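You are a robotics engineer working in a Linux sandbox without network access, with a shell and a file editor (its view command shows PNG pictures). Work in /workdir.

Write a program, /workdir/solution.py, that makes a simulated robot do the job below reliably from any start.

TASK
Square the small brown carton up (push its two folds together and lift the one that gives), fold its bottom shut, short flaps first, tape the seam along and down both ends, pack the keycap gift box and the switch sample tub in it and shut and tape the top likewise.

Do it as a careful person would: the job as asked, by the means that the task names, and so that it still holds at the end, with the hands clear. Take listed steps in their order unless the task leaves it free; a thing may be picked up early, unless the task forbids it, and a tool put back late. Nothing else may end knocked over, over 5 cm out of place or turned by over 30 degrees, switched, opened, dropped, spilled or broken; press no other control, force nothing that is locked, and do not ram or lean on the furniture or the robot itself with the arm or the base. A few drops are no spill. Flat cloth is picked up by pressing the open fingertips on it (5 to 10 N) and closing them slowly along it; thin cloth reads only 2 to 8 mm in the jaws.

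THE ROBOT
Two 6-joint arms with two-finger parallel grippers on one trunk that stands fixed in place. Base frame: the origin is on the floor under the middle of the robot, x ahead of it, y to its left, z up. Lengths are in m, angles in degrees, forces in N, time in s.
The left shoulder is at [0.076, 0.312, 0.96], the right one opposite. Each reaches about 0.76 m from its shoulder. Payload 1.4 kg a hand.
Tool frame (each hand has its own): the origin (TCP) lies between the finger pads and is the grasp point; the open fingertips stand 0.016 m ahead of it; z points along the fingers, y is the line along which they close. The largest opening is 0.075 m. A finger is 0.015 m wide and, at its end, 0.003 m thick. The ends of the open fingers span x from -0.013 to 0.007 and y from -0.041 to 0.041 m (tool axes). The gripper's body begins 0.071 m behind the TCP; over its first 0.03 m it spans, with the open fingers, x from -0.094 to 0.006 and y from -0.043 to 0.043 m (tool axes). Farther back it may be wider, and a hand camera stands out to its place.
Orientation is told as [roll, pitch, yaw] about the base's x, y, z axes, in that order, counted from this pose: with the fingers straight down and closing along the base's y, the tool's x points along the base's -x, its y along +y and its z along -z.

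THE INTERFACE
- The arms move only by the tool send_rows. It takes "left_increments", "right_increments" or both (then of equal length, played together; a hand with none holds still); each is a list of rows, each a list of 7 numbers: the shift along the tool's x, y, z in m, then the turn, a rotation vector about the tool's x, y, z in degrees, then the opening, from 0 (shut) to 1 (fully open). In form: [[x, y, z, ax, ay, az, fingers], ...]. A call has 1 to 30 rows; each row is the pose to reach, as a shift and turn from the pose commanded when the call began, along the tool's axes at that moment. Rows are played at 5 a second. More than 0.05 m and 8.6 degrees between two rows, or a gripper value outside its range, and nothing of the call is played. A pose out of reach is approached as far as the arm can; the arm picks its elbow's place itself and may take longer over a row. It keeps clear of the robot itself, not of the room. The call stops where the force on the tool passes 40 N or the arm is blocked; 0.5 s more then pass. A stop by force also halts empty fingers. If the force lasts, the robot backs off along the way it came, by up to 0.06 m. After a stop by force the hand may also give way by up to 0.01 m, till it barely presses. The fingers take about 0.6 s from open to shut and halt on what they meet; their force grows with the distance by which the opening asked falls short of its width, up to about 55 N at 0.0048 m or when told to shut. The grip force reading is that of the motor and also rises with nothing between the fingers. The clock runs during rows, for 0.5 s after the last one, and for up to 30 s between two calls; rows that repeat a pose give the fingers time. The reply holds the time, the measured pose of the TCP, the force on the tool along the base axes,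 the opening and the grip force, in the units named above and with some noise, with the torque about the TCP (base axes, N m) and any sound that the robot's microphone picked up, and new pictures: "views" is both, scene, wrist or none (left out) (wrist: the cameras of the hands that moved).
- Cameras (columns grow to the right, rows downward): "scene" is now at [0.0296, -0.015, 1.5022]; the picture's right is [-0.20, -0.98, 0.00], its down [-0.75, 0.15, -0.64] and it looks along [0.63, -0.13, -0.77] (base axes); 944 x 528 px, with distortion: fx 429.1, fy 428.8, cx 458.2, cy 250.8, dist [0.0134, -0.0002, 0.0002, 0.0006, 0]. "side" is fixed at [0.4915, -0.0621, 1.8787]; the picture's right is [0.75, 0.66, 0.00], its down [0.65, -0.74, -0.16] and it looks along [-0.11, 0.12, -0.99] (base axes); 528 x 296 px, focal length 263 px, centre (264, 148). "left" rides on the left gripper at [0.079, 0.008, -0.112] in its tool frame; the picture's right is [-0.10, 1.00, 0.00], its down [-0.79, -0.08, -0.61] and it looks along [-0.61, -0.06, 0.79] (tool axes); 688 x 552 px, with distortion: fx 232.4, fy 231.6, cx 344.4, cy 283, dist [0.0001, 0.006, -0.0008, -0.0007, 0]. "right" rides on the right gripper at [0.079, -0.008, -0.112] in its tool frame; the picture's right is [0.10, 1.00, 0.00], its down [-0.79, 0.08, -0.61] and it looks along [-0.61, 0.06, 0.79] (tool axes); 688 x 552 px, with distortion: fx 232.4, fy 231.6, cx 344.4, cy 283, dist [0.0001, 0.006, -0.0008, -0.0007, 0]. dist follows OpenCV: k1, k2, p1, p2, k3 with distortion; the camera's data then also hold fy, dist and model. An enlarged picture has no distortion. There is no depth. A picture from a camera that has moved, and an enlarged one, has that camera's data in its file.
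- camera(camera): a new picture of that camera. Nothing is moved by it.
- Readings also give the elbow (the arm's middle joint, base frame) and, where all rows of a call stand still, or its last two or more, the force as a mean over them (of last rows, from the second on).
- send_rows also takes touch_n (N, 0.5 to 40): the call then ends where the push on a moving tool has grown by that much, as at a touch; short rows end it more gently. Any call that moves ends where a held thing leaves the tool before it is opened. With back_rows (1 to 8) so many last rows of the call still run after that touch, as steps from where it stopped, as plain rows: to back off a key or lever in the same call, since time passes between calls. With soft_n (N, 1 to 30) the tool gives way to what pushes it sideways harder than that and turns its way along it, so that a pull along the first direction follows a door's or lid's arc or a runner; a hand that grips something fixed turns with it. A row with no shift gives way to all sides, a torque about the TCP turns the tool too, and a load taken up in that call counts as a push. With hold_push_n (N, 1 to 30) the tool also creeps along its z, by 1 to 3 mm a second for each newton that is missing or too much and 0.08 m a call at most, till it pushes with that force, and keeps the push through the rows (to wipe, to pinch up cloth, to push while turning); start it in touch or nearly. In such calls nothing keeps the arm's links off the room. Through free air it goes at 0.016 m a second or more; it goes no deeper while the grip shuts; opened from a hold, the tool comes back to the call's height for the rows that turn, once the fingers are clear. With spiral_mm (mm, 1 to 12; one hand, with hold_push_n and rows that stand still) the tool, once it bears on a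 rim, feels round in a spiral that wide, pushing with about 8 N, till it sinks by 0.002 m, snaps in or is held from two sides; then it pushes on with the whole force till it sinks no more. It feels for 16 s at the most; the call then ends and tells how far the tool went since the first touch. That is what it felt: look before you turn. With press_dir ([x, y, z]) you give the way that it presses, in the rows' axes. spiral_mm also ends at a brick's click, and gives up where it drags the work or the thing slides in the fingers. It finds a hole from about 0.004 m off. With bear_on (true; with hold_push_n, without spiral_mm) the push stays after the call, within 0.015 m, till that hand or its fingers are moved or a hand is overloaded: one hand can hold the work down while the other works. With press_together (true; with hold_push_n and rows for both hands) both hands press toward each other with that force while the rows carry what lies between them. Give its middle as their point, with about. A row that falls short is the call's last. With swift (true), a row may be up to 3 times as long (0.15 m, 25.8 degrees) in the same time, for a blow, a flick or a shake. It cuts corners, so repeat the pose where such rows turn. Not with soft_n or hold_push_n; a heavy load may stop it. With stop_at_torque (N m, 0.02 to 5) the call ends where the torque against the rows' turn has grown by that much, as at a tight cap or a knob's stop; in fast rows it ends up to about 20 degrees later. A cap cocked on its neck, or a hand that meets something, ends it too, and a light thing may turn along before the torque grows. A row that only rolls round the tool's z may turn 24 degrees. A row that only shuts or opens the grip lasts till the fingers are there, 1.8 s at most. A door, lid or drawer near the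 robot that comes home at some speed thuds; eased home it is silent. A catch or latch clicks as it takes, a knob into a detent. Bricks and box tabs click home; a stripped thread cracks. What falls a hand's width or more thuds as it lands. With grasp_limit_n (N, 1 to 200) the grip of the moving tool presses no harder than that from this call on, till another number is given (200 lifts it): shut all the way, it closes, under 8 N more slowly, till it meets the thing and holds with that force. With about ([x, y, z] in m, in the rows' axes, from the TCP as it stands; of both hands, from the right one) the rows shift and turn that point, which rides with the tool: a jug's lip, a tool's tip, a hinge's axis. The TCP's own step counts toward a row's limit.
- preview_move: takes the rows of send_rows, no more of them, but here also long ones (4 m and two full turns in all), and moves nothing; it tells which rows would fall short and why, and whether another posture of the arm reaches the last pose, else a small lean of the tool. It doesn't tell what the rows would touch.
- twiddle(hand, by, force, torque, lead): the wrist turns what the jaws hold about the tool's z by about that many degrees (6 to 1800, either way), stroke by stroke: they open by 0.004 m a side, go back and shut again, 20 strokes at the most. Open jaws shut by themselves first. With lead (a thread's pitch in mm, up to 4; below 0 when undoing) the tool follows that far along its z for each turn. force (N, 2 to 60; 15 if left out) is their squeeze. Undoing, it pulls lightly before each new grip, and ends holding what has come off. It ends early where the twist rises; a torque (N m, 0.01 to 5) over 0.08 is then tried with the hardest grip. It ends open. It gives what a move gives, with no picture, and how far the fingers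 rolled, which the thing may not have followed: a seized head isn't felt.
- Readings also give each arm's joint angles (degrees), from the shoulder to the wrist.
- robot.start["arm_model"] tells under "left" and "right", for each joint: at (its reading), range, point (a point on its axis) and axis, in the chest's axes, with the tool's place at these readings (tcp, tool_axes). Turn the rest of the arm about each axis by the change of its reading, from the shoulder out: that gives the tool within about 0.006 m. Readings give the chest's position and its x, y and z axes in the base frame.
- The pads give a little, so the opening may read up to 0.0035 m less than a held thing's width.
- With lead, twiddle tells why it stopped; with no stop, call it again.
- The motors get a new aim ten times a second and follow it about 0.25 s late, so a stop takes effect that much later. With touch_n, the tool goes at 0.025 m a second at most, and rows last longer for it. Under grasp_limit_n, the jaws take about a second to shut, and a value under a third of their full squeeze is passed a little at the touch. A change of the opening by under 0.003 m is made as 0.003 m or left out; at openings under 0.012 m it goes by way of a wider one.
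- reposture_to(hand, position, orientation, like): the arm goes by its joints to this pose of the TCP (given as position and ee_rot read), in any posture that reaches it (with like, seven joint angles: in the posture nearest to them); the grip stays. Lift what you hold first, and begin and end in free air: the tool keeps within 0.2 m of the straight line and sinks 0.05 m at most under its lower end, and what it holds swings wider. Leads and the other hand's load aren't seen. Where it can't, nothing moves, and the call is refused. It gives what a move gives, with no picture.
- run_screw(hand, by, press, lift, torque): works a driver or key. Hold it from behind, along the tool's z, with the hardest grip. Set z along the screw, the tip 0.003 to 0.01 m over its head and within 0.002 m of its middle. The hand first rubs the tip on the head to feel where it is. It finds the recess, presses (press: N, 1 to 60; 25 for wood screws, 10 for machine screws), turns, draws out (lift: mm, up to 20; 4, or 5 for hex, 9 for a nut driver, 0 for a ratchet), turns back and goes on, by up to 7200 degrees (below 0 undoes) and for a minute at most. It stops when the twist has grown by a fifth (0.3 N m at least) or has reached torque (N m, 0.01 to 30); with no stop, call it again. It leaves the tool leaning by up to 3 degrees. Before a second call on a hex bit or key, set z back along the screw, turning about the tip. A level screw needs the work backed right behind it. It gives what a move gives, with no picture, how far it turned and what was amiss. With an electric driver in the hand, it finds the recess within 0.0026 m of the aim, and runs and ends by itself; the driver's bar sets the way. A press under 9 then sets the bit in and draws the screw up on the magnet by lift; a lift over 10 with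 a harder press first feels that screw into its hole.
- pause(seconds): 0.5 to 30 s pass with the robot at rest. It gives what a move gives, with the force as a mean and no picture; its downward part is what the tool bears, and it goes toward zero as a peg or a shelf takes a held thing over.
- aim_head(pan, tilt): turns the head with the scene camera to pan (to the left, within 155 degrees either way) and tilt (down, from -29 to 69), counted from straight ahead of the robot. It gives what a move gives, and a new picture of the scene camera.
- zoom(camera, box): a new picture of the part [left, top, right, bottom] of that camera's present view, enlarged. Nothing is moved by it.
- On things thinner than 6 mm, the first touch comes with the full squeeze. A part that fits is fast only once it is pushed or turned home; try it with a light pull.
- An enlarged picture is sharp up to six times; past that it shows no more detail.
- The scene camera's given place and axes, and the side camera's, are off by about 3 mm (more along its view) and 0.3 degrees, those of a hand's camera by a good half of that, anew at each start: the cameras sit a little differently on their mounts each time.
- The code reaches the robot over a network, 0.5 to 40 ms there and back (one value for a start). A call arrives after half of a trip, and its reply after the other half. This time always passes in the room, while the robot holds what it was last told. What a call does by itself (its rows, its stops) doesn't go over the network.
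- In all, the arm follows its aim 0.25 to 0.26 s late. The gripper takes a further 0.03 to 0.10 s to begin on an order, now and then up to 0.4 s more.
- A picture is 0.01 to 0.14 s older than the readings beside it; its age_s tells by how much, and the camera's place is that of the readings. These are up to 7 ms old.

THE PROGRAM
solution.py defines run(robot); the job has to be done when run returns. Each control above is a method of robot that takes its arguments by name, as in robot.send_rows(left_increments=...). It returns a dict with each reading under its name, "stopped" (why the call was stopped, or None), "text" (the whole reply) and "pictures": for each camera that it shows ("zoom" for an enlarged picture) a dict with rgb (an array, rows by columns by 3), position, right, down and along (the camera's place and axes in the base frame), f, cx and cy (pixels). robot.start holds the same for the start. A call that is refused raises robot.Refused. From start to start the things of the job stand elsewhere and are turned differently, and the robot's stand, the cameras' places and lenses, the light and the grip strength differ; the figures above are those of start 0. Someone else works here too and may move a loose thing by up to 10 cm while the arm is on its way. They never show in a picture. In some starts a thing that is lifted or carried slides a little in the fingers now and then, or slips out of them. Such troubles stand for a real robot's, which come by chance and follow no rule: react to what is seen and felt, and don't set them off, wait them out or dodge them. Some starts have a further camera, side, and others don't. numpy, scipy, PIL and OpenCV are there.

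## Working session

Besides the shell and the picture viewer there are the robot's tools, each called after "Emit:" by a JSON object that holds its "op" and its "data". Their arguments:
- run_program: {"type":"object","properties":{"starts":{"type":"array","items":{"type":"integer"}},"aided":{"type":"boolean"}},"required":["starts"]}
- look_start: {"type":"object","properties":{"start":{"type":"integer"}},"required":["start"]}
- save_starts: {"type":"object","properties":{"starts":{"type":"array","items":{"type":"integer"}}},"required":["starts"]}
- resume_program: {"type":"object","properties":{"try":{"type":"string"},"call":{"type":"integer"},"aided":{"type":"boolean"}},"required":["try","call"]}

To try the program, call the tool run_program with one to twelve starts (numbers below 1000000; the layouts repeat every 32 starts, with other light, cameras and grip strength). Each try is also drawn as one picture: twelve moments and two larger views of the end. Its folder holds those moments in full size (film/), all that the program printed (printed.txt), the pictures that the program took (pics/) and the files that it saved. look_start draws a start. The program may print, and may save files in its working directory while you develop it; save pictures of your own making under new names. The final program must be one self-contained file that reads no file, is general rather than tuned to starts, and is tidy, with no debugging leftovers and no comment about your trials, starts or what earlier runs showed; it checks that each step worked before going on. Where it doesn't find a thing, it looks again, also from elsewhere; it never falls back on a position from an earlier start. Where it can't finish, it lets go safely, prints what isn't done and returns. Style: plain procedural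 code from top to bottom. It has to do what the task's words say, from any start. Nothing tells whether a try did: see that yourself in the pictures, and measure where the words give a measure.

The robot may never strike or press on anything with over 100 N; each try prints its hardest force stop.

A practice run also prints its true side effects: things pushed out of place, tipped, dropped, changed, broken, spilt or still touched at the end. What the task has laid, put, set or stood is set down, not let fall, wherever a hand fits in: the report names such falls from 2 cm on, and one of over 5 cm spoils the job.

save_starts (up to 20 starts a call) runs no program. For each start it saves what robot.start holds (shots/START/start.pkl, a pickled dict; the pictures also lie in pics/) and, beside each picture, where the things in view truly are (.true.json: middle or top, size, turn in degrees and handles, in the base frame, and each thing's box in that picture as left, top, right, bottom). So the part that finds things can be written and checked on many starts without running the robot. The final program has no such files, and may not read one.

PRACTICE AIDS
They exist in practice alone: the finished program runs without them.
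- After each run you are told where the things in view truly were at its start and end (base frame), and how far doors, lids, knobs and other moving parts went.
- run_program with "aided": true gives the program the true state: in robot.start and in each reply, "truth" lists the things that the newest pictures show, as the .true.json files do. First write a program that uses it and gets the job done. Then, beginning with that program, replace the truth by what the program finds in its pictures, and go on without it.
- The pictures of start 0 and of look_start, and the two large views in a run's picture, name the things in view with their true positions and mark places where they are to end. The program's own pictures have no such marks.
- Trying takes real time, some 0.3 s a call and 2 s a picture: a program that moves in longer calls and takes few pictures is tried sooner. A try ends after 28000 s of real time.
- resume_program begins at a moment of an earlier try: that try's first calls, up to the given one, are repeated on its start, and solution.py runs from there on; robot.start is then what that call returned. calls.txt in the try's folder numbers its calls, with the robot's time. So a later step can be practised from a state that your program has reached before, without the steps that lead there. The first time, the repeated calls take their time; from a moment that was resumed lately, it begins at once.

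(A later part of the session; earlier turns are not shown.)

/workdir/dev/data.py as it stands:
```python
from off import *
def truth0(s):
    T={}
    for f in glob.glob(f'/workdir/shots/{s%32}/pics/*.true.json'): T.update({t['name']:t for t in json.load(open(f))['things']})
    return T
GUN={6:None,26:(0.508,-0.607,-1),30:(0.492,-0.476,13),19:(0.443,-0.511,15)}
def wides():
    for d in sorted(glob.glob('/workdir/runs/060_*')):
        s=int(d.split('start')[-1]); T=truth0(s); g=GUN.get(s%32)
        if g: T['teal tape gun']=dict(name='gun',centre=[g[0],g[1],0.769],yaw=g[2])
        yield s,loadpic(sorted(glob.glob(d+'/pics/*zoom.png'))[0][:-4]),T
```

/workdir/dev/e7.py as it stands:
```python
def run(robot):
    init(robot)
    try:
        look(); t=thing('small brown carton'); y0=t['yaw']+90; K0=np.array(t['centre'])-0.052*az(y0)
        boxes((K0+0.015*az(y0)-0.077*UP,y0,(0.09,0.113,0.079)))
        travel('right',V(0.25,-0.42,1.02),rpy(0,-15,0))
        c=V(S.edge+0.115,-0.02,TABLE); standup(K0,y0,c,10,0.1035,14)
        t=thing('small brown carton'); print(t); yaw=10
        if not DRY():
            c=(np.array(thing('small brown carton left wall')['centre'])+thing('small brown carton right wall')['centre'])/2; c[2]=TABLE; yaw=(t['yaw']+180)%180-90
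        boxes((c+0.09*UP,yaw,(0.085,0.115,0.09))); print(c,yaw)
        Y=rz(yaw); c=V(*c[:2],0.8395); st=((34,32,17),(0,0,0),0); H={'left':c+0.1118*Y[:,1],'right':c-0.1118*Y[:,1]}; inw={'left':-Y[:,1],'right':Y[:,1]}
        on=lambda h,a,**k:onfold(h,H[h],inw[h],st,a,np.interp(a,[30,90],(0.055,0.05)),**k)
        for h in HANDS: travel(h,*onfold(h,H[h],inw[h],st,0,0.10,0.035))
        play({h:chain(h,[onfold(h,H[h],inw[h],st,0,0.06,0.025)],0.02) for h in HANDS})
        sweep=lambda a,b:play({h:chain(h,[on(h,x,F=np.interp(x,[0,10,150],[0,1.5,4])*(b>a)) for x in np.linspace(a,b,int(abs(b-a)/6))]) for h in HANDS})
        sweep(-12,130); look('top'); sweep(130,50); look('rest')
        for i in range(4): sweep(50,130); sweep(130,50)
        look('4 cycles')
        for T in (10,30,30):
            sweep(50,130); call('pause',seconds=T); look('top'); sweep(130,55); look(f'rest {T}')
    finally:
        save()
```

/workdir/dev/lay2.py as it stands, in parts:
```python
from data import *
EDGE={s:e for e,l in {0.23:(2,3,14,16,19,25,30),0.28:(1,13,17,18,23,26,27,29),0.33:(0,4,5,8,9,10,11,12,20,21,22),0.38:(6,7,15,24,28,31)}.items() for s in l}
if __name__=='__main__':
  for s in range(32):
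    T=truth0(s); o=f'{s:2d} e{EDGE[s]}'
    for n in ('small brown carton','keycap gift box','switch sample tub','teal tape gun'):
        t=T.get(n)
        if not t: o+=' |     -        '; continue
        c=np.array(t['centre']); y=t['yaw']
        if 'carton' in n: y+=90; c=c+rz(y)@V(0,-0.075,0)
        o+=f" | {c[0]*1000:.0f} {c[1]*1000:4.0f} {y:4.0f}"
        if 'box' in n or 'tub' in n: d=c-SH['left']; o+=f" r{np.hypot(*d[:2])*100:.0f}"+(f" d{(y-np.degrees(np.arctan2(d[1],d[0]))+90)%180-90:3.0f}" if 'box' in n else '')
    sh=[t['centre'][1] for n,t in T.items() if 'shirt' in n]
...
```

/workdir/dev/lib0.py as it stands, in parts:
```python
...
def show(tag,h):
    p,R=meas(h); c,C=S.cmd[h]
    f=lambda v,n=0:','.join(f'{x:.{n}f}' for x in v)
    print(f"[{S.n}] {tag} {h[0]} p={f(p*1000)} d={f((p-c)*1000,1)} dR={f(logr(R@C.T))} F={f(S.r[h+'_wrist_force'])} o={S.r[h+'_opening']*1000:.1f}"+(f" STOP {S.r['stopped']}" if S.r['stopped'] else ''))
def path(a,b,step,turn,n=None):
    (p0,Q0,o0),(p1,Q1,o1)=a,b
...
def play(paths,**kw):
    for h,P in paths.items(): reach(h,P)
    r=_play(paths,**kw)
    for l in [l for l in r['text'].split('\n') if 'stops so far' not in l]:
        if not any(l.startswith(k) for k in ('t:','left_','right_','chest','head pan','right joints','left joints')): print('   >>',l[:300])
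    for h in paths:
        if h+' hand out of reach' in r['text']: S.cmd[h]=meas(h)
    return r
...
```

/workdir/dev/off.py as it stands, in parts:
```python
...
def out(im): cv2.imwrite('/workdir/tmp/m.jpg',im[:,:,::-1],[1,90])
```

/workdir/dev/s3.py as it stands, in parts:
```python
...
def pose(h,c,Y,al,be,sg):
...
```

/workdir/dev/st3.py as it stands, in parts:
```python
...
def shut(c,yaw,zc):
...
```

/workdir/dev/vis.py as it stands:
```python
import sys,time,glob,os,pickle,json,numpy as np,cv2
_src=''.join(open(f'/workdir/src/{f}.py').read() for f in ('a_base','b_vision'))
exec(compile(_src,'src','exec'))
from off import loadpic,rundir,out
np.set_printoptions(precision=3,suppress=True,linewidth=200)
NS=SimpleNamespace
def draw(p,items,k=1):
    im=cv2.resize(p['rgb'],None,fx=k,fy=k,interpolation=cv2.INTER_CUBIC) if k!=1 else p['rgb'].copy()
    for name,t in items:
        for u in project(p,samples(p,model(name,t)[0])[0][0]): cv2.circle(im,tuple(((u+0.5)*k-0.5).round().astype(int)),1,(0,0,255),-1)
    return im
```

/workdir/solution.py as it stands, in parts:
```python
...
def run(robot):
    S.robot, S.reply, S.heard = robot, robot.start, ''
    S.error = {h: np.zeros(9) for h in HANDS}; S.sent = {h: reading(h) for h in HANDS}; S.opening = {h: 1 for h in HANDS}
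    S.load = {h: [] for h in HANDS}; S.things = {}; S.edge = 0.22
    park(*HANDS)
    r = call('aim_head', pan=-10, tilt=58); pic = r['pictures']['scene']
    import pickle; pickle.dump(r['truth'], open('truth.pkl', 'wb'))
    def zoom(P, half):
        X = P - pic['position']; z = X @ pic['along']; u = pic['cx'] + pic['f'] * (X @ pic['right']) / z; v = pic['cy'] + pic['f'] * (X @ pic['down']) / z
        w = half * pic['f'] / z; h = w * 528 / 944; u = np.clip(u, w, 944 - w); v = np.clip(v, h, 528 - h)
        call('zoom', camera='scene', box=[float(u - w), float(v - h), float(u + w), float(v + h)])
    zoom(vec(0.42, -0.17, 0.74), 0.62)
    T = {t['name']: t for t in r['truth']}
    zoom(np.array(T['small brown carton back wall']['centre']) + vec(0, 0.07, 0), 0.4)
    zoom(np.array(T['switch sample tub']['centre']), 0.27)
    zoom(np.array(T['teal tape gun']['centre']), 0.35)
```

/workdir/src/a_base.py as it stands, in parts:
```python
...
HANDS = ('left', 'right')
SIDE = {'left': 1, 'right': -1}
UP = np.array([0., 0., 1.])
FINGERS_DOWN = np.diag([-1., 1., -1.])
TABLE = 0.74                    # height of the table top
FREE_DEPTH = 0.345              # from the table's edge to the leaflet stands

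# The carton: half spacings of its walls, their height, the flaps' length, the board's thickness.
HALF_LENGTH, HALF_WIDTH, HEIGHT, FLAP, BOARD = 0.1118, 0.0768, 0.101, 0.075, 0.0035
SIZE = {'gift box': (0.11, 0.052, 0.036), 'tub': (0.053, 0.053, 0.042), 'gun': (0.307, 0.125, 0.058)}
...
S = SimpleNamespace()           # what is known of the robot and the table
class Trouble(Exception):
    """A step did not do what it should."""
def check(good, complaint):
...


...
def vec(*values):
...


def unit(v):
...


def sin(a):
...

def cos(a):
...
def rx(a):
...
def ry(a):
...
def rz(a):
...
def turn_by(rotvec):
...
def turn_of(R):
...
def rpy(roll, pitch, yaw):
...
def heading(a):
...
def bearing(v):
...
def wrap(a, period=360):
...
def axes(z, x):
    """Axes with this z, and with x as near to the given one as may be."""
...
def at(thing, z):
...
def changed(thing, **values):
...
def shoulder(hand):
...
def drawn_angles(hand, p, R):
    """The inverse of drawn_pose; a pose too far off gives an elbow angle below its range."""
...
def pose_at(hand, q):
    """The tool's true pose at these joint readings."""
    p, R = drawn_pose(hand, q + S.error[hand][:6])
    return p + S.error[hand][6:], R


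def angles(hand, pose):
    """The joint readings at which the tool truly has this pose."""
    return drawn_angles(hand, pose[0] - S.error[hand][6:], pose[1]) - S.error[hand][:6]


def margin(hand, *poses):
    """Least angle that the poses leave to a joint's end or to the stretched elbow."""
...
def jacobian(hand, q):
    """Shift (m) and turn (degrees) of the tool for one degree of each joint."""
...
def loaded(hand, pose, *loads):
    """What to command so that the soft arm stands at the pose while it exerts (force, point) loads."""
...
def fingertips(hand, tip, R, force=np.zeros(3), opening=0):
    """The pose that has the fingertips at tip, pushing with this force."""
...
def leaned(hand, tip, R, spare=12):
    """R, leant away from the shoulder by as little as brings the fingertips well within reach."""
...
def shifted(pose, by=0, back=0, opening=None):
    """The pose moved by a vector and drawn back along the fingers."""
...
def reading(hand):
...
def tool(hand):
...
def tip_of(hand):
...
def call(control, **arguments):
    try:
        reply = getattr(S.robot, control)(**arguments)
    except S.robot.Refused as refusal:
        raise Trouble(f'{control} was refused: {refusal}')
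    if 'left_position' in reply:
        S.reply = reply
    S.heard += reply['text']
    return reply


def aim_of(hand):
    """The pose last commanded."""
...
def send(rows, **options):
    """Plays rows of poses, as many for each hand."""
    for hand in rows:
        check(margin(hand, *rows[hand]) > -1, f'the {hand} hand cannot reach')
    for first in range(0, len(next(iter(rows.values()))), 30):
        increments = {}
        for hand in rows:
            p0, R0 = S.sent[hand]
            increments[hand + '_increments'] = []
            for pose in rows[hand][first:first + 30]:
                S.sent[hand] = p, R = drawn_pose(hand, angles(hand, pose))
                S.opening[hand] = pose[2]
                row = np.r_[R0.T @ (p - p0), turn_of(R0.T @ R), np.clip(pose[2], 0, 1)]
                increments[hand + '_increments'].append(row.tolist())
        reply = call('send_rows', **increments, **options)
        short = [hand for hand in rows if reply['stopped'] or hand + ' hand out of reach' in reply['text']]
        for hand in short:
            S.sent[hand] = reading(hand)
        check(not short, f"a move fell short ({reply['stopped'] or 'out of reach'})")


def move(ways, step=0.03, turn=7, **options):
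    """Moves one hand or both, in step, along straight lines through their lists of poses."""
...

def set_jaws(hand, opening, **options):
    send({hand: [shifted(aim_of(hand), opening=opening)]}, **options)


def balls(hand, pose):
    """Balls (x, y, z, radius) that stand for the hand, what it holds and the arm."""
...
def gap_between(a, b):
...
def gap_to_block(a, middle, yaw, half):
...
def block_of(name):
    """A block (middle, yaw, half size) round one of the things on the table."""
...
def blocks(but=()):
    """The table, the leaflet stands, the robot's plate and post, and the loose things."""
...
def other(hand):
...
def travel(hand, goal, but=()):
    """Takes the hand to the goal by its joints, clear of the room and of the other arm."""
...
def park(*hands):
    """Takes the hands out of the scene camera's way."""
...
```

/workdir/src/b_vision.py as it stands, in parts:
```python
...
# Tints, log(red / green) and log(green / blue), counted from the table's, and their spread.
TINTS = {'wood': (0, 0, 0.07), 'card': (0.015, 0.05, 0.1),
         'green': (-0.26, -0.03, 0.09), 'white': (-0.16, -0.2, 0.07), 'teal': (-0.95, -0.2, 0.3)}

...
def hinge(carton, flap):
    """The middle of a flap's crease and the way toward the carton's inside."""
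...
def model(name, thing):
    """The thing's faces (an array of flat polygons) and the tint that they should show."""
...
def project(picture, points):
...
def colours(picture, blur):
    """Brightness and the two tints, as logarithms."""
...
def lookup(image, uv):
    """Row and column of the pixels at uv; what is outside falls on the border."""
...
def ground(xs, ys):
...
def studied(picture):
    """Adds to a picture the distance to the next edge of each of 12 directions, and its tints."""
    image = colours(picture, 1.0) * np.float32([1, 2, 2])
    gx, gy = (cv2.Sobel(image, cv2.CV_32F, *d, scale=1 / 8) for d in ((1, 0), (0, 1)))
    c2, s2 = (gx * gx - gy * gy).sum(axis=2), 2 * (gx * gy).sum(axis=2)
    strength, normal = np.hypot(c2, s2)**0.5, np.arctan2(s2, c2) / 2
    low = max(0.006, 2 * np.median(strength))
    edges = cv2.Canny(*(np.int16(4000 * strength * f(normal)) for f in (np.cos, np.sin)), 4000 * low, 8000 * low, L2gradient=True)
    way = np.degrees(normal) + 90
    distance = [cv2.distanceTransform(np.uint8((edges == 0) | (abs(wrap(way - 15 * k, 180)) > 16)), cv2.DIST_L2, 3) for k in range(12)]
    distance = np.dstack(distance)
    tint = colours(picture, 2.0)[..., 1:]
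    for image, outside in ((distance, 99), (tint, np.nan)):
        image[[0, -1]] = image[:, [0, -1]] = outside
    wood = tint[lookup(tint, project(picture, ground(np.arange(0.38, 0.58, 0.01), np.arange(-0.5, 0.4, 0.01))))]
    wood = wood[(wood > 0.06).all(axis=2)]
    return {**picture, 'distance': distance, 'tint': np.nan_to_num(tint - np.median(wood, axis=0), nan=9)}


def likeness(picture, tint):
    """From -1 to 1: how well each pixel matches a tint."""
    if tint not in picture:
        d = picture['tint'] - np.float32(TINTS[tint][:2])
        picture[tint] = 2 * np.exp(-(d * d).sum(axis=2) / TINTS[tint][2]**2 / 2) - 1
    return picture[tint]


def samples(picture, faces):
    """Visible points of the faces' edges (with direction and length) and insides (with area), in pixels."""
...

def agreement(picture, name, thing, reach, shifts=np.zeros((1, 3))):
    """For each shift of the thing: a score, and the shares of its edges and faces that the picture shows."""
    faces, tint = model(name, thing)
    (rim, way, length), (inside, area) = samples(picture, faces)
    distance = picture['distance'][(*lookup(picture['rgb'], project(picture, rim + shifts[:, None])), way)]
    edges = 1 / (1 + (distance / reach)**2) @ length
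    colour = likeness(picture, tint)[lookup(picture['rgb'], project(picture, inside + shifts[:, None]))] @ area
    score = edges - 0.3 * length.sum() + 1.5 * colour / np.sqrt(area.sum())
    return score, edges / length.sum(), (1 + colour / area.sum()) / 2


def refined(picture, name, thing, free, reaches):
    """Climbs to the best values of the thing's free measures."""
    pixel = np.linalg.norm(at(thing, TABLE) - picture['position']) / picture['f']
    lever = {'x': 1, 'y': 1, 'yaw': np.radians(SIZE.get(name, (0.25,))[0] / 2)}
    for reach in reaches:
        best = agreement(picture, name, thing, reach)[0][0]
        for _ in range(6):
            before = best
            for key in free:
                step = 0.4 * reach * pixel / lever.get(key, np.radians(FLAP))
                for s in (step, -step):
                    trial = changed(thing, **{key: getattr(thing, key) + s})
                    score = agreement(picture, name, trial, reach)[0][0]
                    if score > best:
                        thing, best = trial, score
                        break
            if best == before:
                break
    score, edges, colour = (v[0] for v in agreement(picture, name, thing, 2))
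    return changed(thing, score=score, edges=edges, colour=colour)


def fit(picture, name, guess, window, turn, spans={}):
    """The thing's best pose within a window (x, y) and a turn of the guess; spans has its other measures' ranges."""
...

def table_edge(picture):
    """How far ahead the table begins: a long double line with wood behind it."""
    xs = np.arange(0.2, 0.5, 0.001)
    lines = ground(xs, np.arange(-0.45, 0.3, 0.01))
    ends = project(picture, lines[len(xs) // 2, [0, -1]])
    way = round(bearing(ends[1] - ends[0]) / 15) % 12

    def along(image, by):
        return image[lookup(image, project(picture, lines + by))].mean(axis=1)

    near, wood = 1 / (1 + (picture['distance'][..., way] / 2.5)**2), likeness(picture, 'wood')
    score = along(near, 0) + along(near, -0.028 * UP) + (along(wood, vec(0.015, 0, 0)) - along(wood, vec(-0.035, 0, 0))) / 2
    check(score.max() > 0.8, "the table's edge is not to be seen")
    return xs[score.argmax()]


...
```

```bash
cd /workdir/src; python3 - <<'E'
import re
s=open('b_vision.py').read()
def sub(a,b):
    global s
    assert a in s,a
    s=s.replace(a,b)
def cut(a,b,new):
    global s
    i=s.index(a); j=s.index(b,i) if b else len(s); s=s[:i]+new+s[j:]
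sub("""TINTS = {'wood': (0, 0, 0.07), 'card': (0.015, 0.05, 0.1),
         'green': (-0.26, -0.03, 0.09), 'white': (-0.16, -0.2, 0.07), 'teal': (-0.95, -0.2, 0.3)}""",
"""TINTS = {'card': (0.015, 0.05, 0.1), 'green': (-0.26, -0.03, 0.09),
         'white': (-0.16, -0.2, 0.07), 'teal': (-0.95, -0.2, 0.3)}""")
cut("    distance = np.dstack(distance)","def likeness",'''    tint = colours(picture, 2.0)[..., 1:]
    table = lookup(tint, project(picture, ground(S.edge + np.arange(0.02, FREE_DEPTH, 0.01), np.arange(-0.5, 0.4, 0.01))))
    wood = tint[table][(tint[table] > 0.06).all(axis=2) & (picture['shown'][table] > 0)]
    check(len(wood) > 10, 'the table is not to be seen')
    return {**picture, 'distance': np.dstack(distance), 'tint': tint - np.median(wood, axis=0)}


''')
cut("def agreement","def refined",'''def agreement(picture, name, thing, reach, shifts=np.zeros((1, 3))):
    """For each shift of the thing: a score, the share that is in view, and how well its edges and its tint fit."""
    faces, tint = model(name, thing)
    (rim, way, length), (inside, area) = samples(picture, faces)
    rim, inside = (lookup(picture['rgb'], project(picture, points + shifts[:, None])) for points in (rim, inside))
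    on_rim, on_face = picture['shown'][rim] * length, picture['shown'][inside] * area
    edges = (on_rim / (1 + (picture['distance'][(*rim, way)] / reach)**2)).sum(axis=1)
    colour = (on_face * likeness(picture, tint)[inside]).sum(axis=1)
    on_rim, on_face = on_rim.sum(axis=1) + 1, on_face.sum(axis=1) + 1
    score = edges - 0.3 * on_rim + 1.5 * colour / np.sqrt(area.sum())
    return score, on_rim / length.sum(), edges / on_rim, (1 + colour / on_face) / 2


''')
sub("""    score, edges, colour = (v[0] for v in agreement(picture, name, thing, 2))
    return changed(thing, score=score, edges=edges, colour=colour)""","""    score, in_view, edges, colour = (v[0] for v in agreement(picture, name, thing, 2))
    return changed(thing, score=score, in_view=in_view, edges=edges, colour=colour)""")
cut("def table_edge",None,'''def plain_to_see(name, thing):
    edges, colour = (0.38, 0.7) if name == 'carton' else (0.6, 0.5)
    return thing.in_view > 0.4 and thing.edges > edges and thing.colour > colour


def table_edge(picture):
    """How far ahead the table begins: the farthest long step from its dark side up to its top."""
    xs = np.arange(0.2, 0.5, 0.001)
    light = colours(picture, 1.0)[lookup(picture['rgb'], project(picture, ground(xs, np.arange(-0.5, 0.5, 0.01))))][..., 0]
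    steps = np.flatnonzero(np.percentile(light[6:] - light[:-6], 55, axis=1) > 0.25)
    check(len(steps), "the table's edge is not to be seen")
    return xs[steps[-1]]


def scene_picture(point, half):
    """An enlarged picture of the scene camera that reaches so far to either side of the point."""
    height, width = S.head['rgb'].shape[:2]
    dx = min(width / 2, half * S.head['f'] / np.linalg.norm(point - S.head['position']))
    span = vec(dx, dx * height / width)
    middle = np.clip(project(S.head, point), span, vec(width, height) - span)
    picture = call('zoom', camera='scene', box=np.r_[middle - span, middle + span].tolist())['pictures']['zoom']
    shown = np.pad(np.ones(np.array(picture['rgb'].shape[:2]) - 6, np.uint8), 3)
    for hand in HANDS:
        arm = balls(hand, (*tool(hand), S.opening[hand]))
        spots = project(picture, arm[:, :3]).astype(np.int32)
        radii = (arm[:, 3] + 0.006) * picture['f'] / np.linalg.norm(arm[:, :3] - picture['position'], axis=1)
        cv2.fillConvexPoly(shown, cv2.convexHull(spots[:24]), 0)
        for spot, radius in zip(spots.tolist(), radii):
            cv2.circle(shown, spot, int(radius), 0, -1)
    return {**picture, 'shown': shown}


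def wrist_picture(hand):
    """A picture of the hand's camera; what the hand itself covers does not count as shown."""
    picture = call('camera', camera=hand)['pictures'][hand]
    v, u = np.indices(np.array(picture['rgb'].shape[:2]) - 6)
    shown = (v < 235) | (abs(u - 344) > np.interp(v, [235, 350, 440, 470], [100, 215, 200, 140]))
    return {**picture, 'shown': np.pad(np.uint8(shown), 3), 'reading': reading(hand)}


def corrected(hand, picture, slack=np.zeros(6)):
    """A wrist camera's picture with the camera where it truly was."""
    (p0, R0), error = picture['reading'], S.error[hand]
    p, R = pose_at(hand, drawn_angles(hand, p0, R0))
    p, R = p + slack[:3] + R @ error[9:12], turn_by(slack[3:] + np.r_[error[12:], 0]) @ R
    turned = {key: R @ R0.T @ picture[key] for key in ('right', 'down', 'along')}
    return {**picture, **turned, 'position': p + R @ R0.T @ (picture['position'] - p0), 'tool': p}


def sighting(name, hand=None, turn=16, **spans):
    """The thing as the scene camera or a hand's camera shows it near where it is believed to be, else None."""
    guess = S.things[name]
    picture = corrected(hand, wrist_picture(hand)) if hand else scene_picture(at(guess, TABLE + 0.05), 0.42)
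    thing = fit(studied(picture), name, guess, (0.115, 0.115), {'tub': 0, 'gift box': 88}.get(name, turn), spans)
    return thing if plain_to_see(name, thing) else None


def find(name, **spans):
    """Looks for a thing with the scene camera; failing that, again with the arms away, then with a hand's camera."""
    thing = sighting(name, **spans)
    if thing is None or thing.in_view < 0.6:
        park(*HANDS)
        thing = sighting(name, turn=48, **spans)
    if thing is None:
        hand = HANDS[int(S.things[name].y < 0)]
        way = bearing(at(S.things[name], 0) - shoulder(hand))
        travel(hand, (shoulder(hand) + 0.27 * heading(way) + 0.05 * UP, rpy(0, -8, way), S.opening[hand]))
        thing = sighting(name, hand, turn=48, **spans)
    check(thing, f'the {name} is not to be seen')
    S.things[name] = thing
    return thing


def apart(a, b):
    return np.hypot(a.x - b.x, a.y - b.y)


def check_unmoved(name):
    thing = sighting(name)
    if thing and apart(thing, S.things[name]) > 0.012:
        S.things[name] = thing
        raise Trouble(f'the {name} has been moved')


# ---------------------------------------------------------------- calibrating the arms

def from_above(picture, points):
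    """The picture laid onto a grid of points, and where it has something to show."""
    uv, rays = project(picture, points), points - picture['position']
    shown = (picture['shown'][lookup(picture['rgb'], uv)] > 0) & (-rays[..., 2] > 0.3 * np.linalg.norm(rays, axis=2))
    return cv2.remap(picture['colours'], np.float32(uv), None, cv2.INTER_LINEAR) * np.float32([1, 3, 2]), shown


def detail(image, shown):
    """The image's detail of a few pixels' size, with its contrast evened out."""
    weight = np.float32(shown)[..., None]

    def blur(a, size):
        a, w = (cv2.GaussianBlur(b, (0, 0), size).reshape(b.shape) for b in (a * weight, weight))
        return a / (w + 1e-4)

    band = blur(image, 1.6) - blur(image, 5)
    return band / np.sqrt(blur((band * band).sum(axis=2, keepdims=True), 7) + 0.0004)


def mismatch(view, points, seen, shown):
    """Normal equations for the shift and turn that lay a wrist picture on the scene camera's, and how well they match."""
    image, both = from_above(view, points)
    both &= shown
    a, b = detail(seen, both), detail(image, both)
    use = cv2.erode(np.uint8(both), np.ones((5, 5), np.uint8)) > 0
    use[1::2] = False
    slope = np.stack(np.gradient(a + b, axis=(0, 1)), axis=3)[use] / (2 * (points[1, 0, 0] - points[0, 0, 0]))
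    rays = (points[use] - view['position'])[:, None]
    moved = np.eye(6)[:, :3] + np.cross(np.radians(np.eye(6)[:, 3:]), (points[use] - view['tool'])[:, None])
    weight = 0.6 / (1 + cv2.GaussianBlur(((a - b)**2).sum(axis=2), (0, 0), 4)[use, None] / 0.3)
    J = (weight[..., None] * slope @ (moved - rays * moved[..., 2:] / rays[..., 2:])[..., :2].transpose(0, 2, 1)).reshape(-1, 6)
    a, b = a[use], b[use]
    return J.T @ J, J.T @ (weight * (b - a)).ravel(), (a * b).sum() / np.sqrt((a * a).sum() * (b * b).sum() + 1e-9)


def solve_error(hand, views, scene):
    """Finds the arm's error: joint offsets, shift, the camera's shift on its mount and a common tilt of the views.

    Each view has some slack of its own besides. Gives how well the pictures then match."""
    carton = S.things['carton']
    prior = 1 / np.repeat([0.7, 2.5, 4, 0.012, 0.002, 0.4], [3, 2, 1, 3, 3, 2])**2
    firmness, slack = np.diag(1 / np.repeat([0.001, 0.25], 3)**2), np.zeros((len(views), 6))
    links = [np.c_[jacobian(hand, drawn_angles(hand, *view['reading'])), np.eye(6)[:, :3],
                   np.eye(6)[:, :3] @ view['reading'][1], np.eye(6)[:, 3:5]] for view in views]
    views, scene = [{**view, 'colours': colours(view, 0.6)} for view in views], {**scene, 'colours': colours(scene, 1.2)}
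    for pitch in (0.012, 0.008, 0.005, 0.003, 0.002, 0.0013):
        points = ground(np.arange(S.edge - 0.04, S.edge + FREE_DEPTH, pitch), carton.y + np.arange(-0.3, 0.36, pitch))
        x, y, _ = ((points - at(carton, 0)) @ rz(carton.yaw)).transpose(2, 0, 1)
        on_carton = (abs(x) < 0.127) & (abs(y) < 0.186)
        points[..., 2] += on_carton * np.interp(y, [0.035, 0.185], [0.0125, 0.007])
        seen, shown = from_above(scene, points)
        shown &= on_carton | (points[..., 0] > S.edge + 0.004)
        for _ in range(8):
            H, g, match = map(np.array, zip(*(mismatch(corrected(hand, view, own), points, seen, shown)
                                              for view, own in zip(views, slack))))
            give, pull, T = np.linalg.inv(H + firmness), g - slack @ firmness, np.array(links)
            step = np.linalg.solve(np.einsum('vij,vik->jk', T, (H - H @ give @ H) @ T) + np.diag(prior),
                                   np.einsum('vij,vi->j', T, g - (H @ give @ pull[..., None])[..., 0]) - prior * S.error[hand])
            slack += (give @ (pull[..., None] - H @ T @ step[:, None]))[..., 0]
            S.error[hand] = S.error[hand] + step
            if abs(step[:6]).max() < 25 * pitch:
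                break
    return np.median(match)


def viewpoints(hand, count=8):
    """Poses, as unlike as may be, from which the hand's camera sees most of the flat carton."""
    carton, chance, poses = S.things['carton'], np.random.default_rng(0), []
    marks = at(carton, TABLE) + ground([-0.125, 0, 0.125], np.linspace(-0.185, 0.185, 5))[..., :2] @ rz(carton.yaw)[:, :2].T
    obstacles, other_arm = blocks(), balls(other(hand), aim_of(other(hand)))
    for _ in range(4000):
        p = chance.uniform((0.25, -0.3, 0.82), (0.5, 0.15, 1.0))
        R = rpy(chance.uniform(-45, 45), chance.uniform(-45, 10), bearing(p - shoulder(hand))) @ rz(chance.uniform(-100, 100))
        x, y, z = ((marks.reshape(-1, 3) - p) @ R - vec(0.079, 0, -0.112)).dot(ry(-37.6)).T
        if len(poses) < 50 and ((abs(y) < 1.4 * z) & (x < 1.1 * z) & (x > -0.2 * z - 0.5 * abs(y))).sum() > 8 and margin(hand, (p, R)) > 8:
            arm = balls(hand, (p, R, 1))
            if min(gap_between(arm, other_arm), *(gap_to_block(arm, *block) for block in obstacles)) > 0.06:
                poses.append((p, R, 1))
    check(len(poses) > count, f'the {hand} hand has no view of the carton')
    q = np.array([angles(hand, pose) for pose in poses])
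    unlike, chosen = np.linalg.norm((q[:, None] - q) * vec(2, 1.5, 1.5, 1, 1, 0.6), axis=2), [0]
    while len(chosen) < count:
        chosen.append(unlike[chosen].min(axis=0).argmax())
    return [poses[i] for i in sorted(chosen, key=lambda i: q[i, 5])]
''')
open('b_vision.py','w').write(s)
s=open('a_base.py').read()
sub("return p + S.error[hand][6:], R","return p + S.error[hand][6:9], R")
sub("pose[0] - S.error[hand][6:], pose[1]","pose[0] - S.error[hand][6:9], pose[1]")
sub("    S.heard += reply['text']\n","    S.heard += str(reply.get('heard'))\n")
open('a_base.py','w').write(s)
E
python3 - <<'E'
import pickle,glob
L=pickle.load(open(glob.glob('/workdir/runs/054*')[0]+'/log.pkl','rb')); print([l[3].get('heard') for l in L][:8])
E
cd ../dev; cat > t2.py <<'E'
from vis import *
from data import wides
from lay2 import EDGE
import cal
print([(EDGE[s%32],round(float(table_edge(p)),3)) for s,p,T in wides()])
for run,edge in (('59_18',0.28),('59_3',0.23),('59_7',0.38)):
    ref,Vs,T=cal.views(run); S.edge=edge+0.005; yaw=T['yaw']+90; c=np.array(T['centre'])+rz(yaw)@vec(0,-0.075,0)
    S.things={'carton':NS(x=c[0],y=c[1],yaw=yaw,shear=2,lying=True,sealed=False,far=0,left=0,near=0,right=0)}; ref['shown']=np.pad(np.ones(np.array(ref['rgb'].shape[:2])-6,np.uint8),3)
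    S.things['carton']=fit(studied(ref),'carton',S.things['carton'],(0.03,0.03),4)
    v,u=np.indices(np.array(Vs[0]['rgb'].shape[:2]) - 6); sh=np.pad(np.uint8((v < 235) | (abs(u - 344) > np.interp(v, [235, 350, 440, 470], [100, 215, 200, 140]))),3)
    for h in HANDS:
        W=[dict(v,reading=(v['p'],v['R']),shown=sh) for v in Vs if v['h']==h]; E=[]
        for part in (W[::2],W[1::2]):
            S.error={h:np.zeros(14)}; t=time.time(); m=solve_error(h,part,ref); E.append(np.array([np.r_[pose_at(h,drawn_angles(h,*v['reading']))[0]*1000,turn_of(pose_at(h,drawn_angles(h,*v['reading']))[1]@v['R'].T)] for v in W]))
            print(run,h,(S.error[h]*np.repeat([1,1000,1],[6,6,2])).round(1),round(m,2),round(time.time()-t,1))
        print('   diff',np.sqrt(((E[0]-E[1])**2).mean(0)).round(2))
E
python3 t2.py
```

```text
[None, 'rip, rip', None, 'rip', None, 'rip', None, None]
[(0.33, 0.339), (0.23, 0.239), (0.23, 0.236), (0.23, 0.239), (0.28, 0.286), (0.28, 0.285), (0.38, 0.381), (0.38, 0.391), (0.38, 0.394), (0.23, 0.23)]
59_18 left [-0.  -0.1  0.4 -1.4  0.2  0.1 -4.6 -3.1  0.   1.2 -0.6 -4.   0.4 -0.1] 0.71 2.0
59_18 left [-0.3  0.   0.1 -1.   0.1 -0.1 -6.8 -4.2 -1.  -0.2 -0.3 -3.9  0.3 -0.2] 0.76 1.4
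   diff [1.02 0.41 0.72 0.16 0.14 0.04]
59_18 right [ -0.6   0.6   0.    1.   -2.2   5.9   4.3 -10.3   3.2   1.9  -1.2  -0.4  -0.3  -0.5] 0.75 1.4
59_18 right [-0.6  0.3 -0.   1.6 -2.2  5.9  5.8 -9.5 -0.5  1.3 -1.1 -2.3 -0.3 -0.6] 0.74 1.9
   diff [0.52 0.97 1.87 0.11 0.14 0.01]
59_3 left [-0.5  0.2 -0.   0.8 -0.6  0.3  3.2  2.  -2.2 -1.   1.3  1.6  0.4 -0.4] 0.66 1.9
59_3 left [-0.7  0.4  0.2  0.1 -0.4  0.1  1.4  2.   0.9 -2.3  0.6  2.8  0.3 -0.1] 0.74 1.4
   diff [1.01 1.01 1.33 0.11 0.38 0.19]
59_3 right [ 0.  -0.6  0.9 -1.3 -0.2  0.7  0.6  1.4 -0.7 -0.1  0.4  1.3 -0.2 -0.3] 0.73 1.8
59_3 right [ 0.1 -0.1  0.2 -0.9 -0.2  0.8 -0.8  0.2 -0.8 -0.4  0.5  0.5 -0.2 -0.4] 0.69 1.4
   diff [0.84 0.55 0.95 0.08 0.24 0.03]
59_7 left [-0.4  0.5 -0.1  3.5 -0.6  3.8 21.8  6.9  0.3  1.4 -0.  -0.3  0.1 -0.5] 0.62 2.3
59_7 left [-0.1 -0.5  0.5  3.4 -0.6  3.7 25.2  6.7 -4.4  1.5 -1.5 -0.   0.5 -0.2] 0.61 1.7
   diff [1.08 0.69 1.1  0.31 0.34 0.31]
59_7 right [-0.4  0.4  0.4  3.8 -0.7 -6.9 25.6  4.8 -0.8 -1.3 -1.6 -2.2 -0.5 -0.5] 0.5 1.9
59_7 right [-0.6  0.4  0.   4.1 -0.5 -7.1 23.9  6.6 -1.4 -0.2 -2.3 -1.  -0.5 -0.3] 0.6 1.4
   diff [0.89 0.62 1.17 0.22 0.17 0.12]
```

```bash
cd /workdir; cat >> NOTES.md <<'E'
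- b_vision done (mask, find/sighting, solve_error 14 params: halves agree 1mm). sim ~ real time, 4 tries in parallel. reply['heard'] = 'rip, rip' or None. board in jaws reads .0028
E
cat > src/c_steps.py <<'E'
# ---------------------------------------------------------------- looking round

ITEMS = ('gift box', 'tub')


def survey():
    """Finds the table's edge and the four things, and learns from the flat carton how far off each arm is."""
    park(*HANDS)
    S.head = call('aim_head', pan=-10, tilt=58)['pictures']['scene']
    before = scene_picture(vec(0.42, -0.17, TABLE), 0.62)
    S.edge = table_edge(before)
    flat = dict(shear=2, lying=True, sealed=False, far=0, left=0, near=0, right=0)
    searches = {'carton': (SimpleNamespace(x=0.45, y=-0.17, yaw=0, **flat), (0.17, 0.25), 36),
                'gift box': (SimpleNamespace(x=0.48, y=0.12, yaw=0), (0.25, 0.28), 88),
                'tub': (SimpleNamespace(x=0.48, y=0.12, yaw=0), (0.25, 0.28), 0),
                'gun': (SimpleNamespace(x=0.53, y=-0.5, yaw=5), (0.18, 0.2), 32)}
    picture = studied(before)
    S.things = {name: fit(picture, name, *search) for name, search in searches.items()}
    for name, thing in S.things.items():
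        if not plain_to_see(name, thing):
            find(name)
    views = {hand: [] for hand in HANDS}
    for hand in HANDS:
        for pose in viewpoints(hand):
            travel(hand, pose)
            views[hand].append(wrist_picture(hand))
        park(hand)
    carton = S.things['carton']
    check(apart(carton, find('carton')) < 0.005, 'the carton has been moved')
    for hand in HANDS:
        S.error[hand] = np.zeros(14)
        check(solve_error(hand, views[hand], before) > 0.35, f"the {hand} camera's pictures do not match the scene camera's")


def work_place():
    """Where the carton stands while its short flaps are folded and while it is packed."""
    return dict(x=np.clip(0.41, S.edge + 0.08, S.edge + 0.175), y=np.interp(S.edge, [0.34, 0.39], [-0.02, 0.03]), yaw=10)


def taping_place():
    return dict(x=np.clip(0.435, S.edge + 0.095, S.edge + 0.155), y=-0.11, yaw=54)


def clearance(hand, pose, but=()):
    arm = balls(hand, pose)
    return min(gap_to_block(arm, *block) for block in blocks(but))


def shut_on(hand, what, force, least, most):
    set_jaws(hand, 0, grasp_limit_n=force)
    check(least < jaws(hand) < most, f'the {hand} hand has no hold of {what}')


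def take_along(hand, name, points):
    """Notes that the hand now carries a thing, given by balls round it."""
    p, R, _ = aim_of(hand)
    S.held[hand], S.load[hand] = name, [(*(R.T @ (ball[:3] - p)), ball[3]) for ball in points]


def release(hand, opening):
    set_jaws(hand, opening)
    S.held[hand], S.load[hand] = None, []


def corners_of(name):
    middle, yaw, half = block_of(name)
    return [np.r_[middle + rz(yaw) @ (half * (2 * np.array(signs) - 1)), 0] for signs in np.ndindex(2, 2, 2)]


# ---------------------------------------------------------------- the gift box and the tub

def item_grip(name, thing, turn, lean=0, tilt=0):
    R = rz(thing.yaw + turn) @ ry(lean) @ rx(tilt) @ FINGERS_DOWN
    return at(thing, TABLE + SIZE[name][2] - 0.012 + 0.035 * abs(sin(tilt))), R, 1


def best_grip(name, thing, leans, tilts):
    """The most upright grip from above that the left hand can reach: its worth, turn, lean and tilt."""
    options = [(turn, lean, tilt) for turn in range(0, 360, 15 if name == 'tub' else 180) for lean in leans for tilt in tilts]
    worth = []
    for option in options:
        grip = item_grip(name, thing, *option)
        spare = margin('left', grip, shifted(grip, 0.06 * UP))
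        room = clearance('left', grip, but=[name]) if spare > 3 else 0
        worth.append(min(spare, 12) - 0.2 * abs(option[1]) - 0.6 * abs(option[2]) - 100 * (room < 0.003))
    return max(worth), *options[np.argmax(worth)]


def pick_up(name, leans, tilts):
    """Takes an item with the left hand, after a last look from just above it; gives the lean of the grip."""
    for _ in range(4):
        thing = S.things[name]
        worth, *style = best_grip(name, thing, leans, tilts)
        check(worth > -50, f'the {name} is out of reach')
        travel('left', shifted(item_grip(name, thing, *style), 0.06 * UP))
        seen = sighting(name, 'left') or find(name)
        S.things[name] = changed(seen, yaw=thing.yaw + wrap(seen.yaw - thing.yaw, 180))
        if apart(seen, thing) < 0.01 and abs(S.things[name].yaw - thing.yaw) < 6:
            break
    else:
        raise Trouble(f'the {name} does not stay in its place')
    grip = item_grip(name, S.things[name], *style)
    move({'left': [shifted(grip, 0.04 * UP), grip]}, step=0.015)
    shut_on('left', f'the {name}', 10, 0.045, 0.058)
    take_along('left', name, corners_of(name))
    move({'left': [shifted(grip, 0.055 * UP, opening=0)]}, step=0.015)
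    check(jaws('left') > 0.045, f'the {name} has slipped out')
    return style[1]


def handy(name):
    thing = S.things[name]
    return thing.y > work_place()['y'] + 0.22 and best_grip(name, thing, (0,), (0,))[0] > 8


def make_room():
    """Sets the gift box and the tub aside, where they are out of the way and easy to take."""
    for name in sorted(ITEMS, key=lambda name: -S.things[name].y):
        if handy(name):
            continue
        find(name)
        lean = pick_up(name, range(-55, 56, 5), (0,) if name == 'tub' else range(-24, 25, 6))
        neighbour = block_of(ITEMS[name == ITEMS[0]])
        spots = [SimpleNamespace(x=x, y=y, yaw=0) for x in np.arange(S.edge + SIZE[name][0] / 2 + 0.015, 0.58, 0.01) for y in (0.265, 0.24)]

        def worth(spot):
            body = np.array([(spot.x + k * (SIZE[name][0] - 0.05) / 2, spot.y, TABLE + 0.02, 0.027) for k in (-1, 0, 1)])
            return 10 * min(gap_to_block(body, *neighbour), 0.035) - abs(spot.x - (0.5 if name == 'tub' else 0.38)) + spot.y

        spot = max(spots, key=worth)
        place = shifted(item_grip(name, spot, *best_grip(name, spot, (lean,), (0,))[1:]), opening=0)
        travel('left', shifted(place, 0.055 * UP), but=[name])
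        move({'left': [shifted(place, 0.012 * UP)]}, step=0.015)
        move({'left': [place]}, step=0.005)
        S.things[name] = spot
        release('left', 1)
        move({'left': [shifted(place, 0.06 * UP, opening=1)]})
        S.things[name] = sighting(name, 'left') or find(name)
        check(apart(S.things[name], spot) < 0.03, f'the {name} is not where it was set down')
    stand_by('left')


# ---------------------------------------------------------------- squaring the carton up

def fold_line(carton):
    """Of a lying carton: the middle of its left lower crease, and the way along its lower wall."""
    right = -heading(carton.yaw + 90)
    return at(carton, TABLE) - (0.11 + 0.075 * cos(carton.shear)) * right, right


def rising_fold(crease, right, shear):
    """Where the right fold is when the walls have opened so far."""
    return crease + (0.22 + 0.15 * cos(shear)) * right + (BOARD + 0.15 * sin(shear)) * UP


def crack_open(carton, push):
    """The left fingers stand against the left fold; the right ones push the right fold toward it and lift it."""
    crease, right = fold_line(carton)
    anchor, start = crease - 0.007 * right, crease + 0.39 * right
    lean = {'left': leaned('left', anchor, rpy(-33, 0, carton.yaw)), 'right': leaned('right', start, rpy(16, 0, carton.yaw))}

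    def left_at(tip, force=0 * UP):
        return fingertips('left', tip, lean['left'], force)

    def right_at(tip, force=0 * UP):
        return fingertips('right', tip, lean['right'], force)

    travel('left', left_at(anchor + 0.05 * UP))
    travel('right', right_at(start + 0.05 * UP))
    check_unmoved('carton')
    move({'left': [left_at(anchor + 0.015 * UP)], 'right': [right_at(start + 0.015 * UP)]})
    move({'left': [left_at(anchor, -6 * UP)], 'right': [right_at(start, -1.5 * UP)]}, step=0.005)
    felt = (tip_of('right')[2] - TABLE) * UP
    fold, crease = start + felt + 0.0055 * UP - 0.026 * right, crease - 0.004 * right
    move({'left': [left_at(anchor, -9 * UP), left_at(anchor, 5 * right - 12 * UP), left_at(anchor, 5 * right - 12 * UP)],
          'right': [right_at(fold + 0.026 * right), right_at(fold, -3 * right), right_at(fold + 0.012 * UP, -6 * right)]}, step=0.004)
    ways = {'left': [], 'right': []}
    for shear, force in ((5.5, push), (12, push), (14, push), (24, 8), (30, 8), (55, 4)):
        ways['left'].append(left_at(anchor, 0.9 * force * right - (8 + 0.4 * force) * UP))
        ways['right'].append(right_at(rising_fold(crease, right, shear) + felt, -force * right))
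    move({hand: ways[hand][:5] for hand in HANDS}, step=0.005)
    carton = S.things['carton'] = sighting('carton', turn=4, shear=(2, 40)) or carton
    check(carton.shear > 10, 'the fold did not give')
    send({'right': [right_at(rising_fold(crease, right, shear) + felt, -np.interp(shear, [30, 55], [8, 4]) * right) for shear in range(33, 58, 3)]})
    send({'right': [right_at(rising_fold(crease, right, shear) + felt + np.interp(shear, [10, 30], [0.03, 0]) * right, -2 * right)
                    for shear in range(52, 7, -4)]})
    move({'left': [left_at(anchor - 0.003 * right + 0.03 * UP)], 'right': [shifted(aim_of('right'), 0.06 * UP + 0.02 * right)]})
    S.things['carton'] = changed(carton, shear=17)


def fork(crease, yaw, shear, up=None, back=0, press=None):
    """The open right jaws astride the right fold."""
    right = -heading(yaw + 90)
    up = np.interp(shear, [17, 40, 60, 95, 112], [0.002, 0.006, 0.006, 0.001, 0]) if up is None else up
    press = np.interp(shear, [95, 110, 130], [0, 4, 3]) if press is None else press
    push = np.interp(shear, [15, 45, 70, 110, 130], [7, 6, 2, 1.5, 0]) * (back == 0)
    wall = max(shear, 75)
    lower = rising_fold(crease, right, shear) + BOARD * UP + (0.003 * sin(wall) + back) * right
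    lower -= (0.075 * sin(15) - up) * (UP + right * cos(wall) / sin(wall))
    tip = lower - 0.0375 * (cos(15) * right - sin(15) * UP)
    R = leaned('right', tip, rz(yaw) @ rx(15) @ ry(-np.interp(shear, [15, 80], [3, 20])) @ FINGERS_DOWN)
    return fingertips('right', tip, R, -push * right - press * UP, 1)


def open_out(carton, hold):
    """Raises the right fold and bends the walls past square, so that they spring back to it."""
    crease, right = fold_line(carton)
    shears = np.arange(carton.shear, 110, 2.4)
    creases = [crease + 0.12 * (carton.shear < 45) * np.interp(shear, [25, 75], [0, 1]) * right for shear in shears]

    def stop(tip, shear, force=0):
        R = leaned('left', tip, rpy(-np.interp(shear, [70, 105], [36, 52]), 0, carton.yaw))
        return fingertips('left', tip + 0.002 * UP, R, force * right)

    ready = {'left': stop(crease - 0.005 * right, carton.shear), 'right': fork(crease, carton.yaw, carton.shear, back=0.015)}
    above = {'left': shifted(ready['left'], back=0.03), 'right': shifted(ready['right'], 0.05 * UP)}
    for hand in HANDS:
        travel(hand, above[hand], but=['carton'] * int(np.linalg.norm(aim_of(hand)[0] - above[hand][0]) < 0.06))
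    move({hand: [ready[hand]] for hand in HANDS}, step=0.012)
    ways = {'left': [stop(tip, shear, np.interp(shear, [15, 45, 70], [7, 6, 2])) for tip, shear in zip(creases, shears)],
            'right': [fork(tip, carton.yaw, shear) for tip, shear in zip(creases, shears)]}
    move({hand: ways[hand][:1] for hand in HANDS}, step=0.004)
    send(ways)
    crease = creases[-1]
    x, y, _ = crease + 0.11 * right
    S.things['carton'] = changed(carton, x=x, y=y, shear=88)
    move({'left': [stop(crease - 0.05 * right + 0.02 * UP, 110), stop(crease - 0.16 * right + 0.1 * UP, 70)]})
    send({'right': [fork(crease, carton.yaw, shear) for shear in range(112, 141, 2)]})
    call('pause', seconds=hold)
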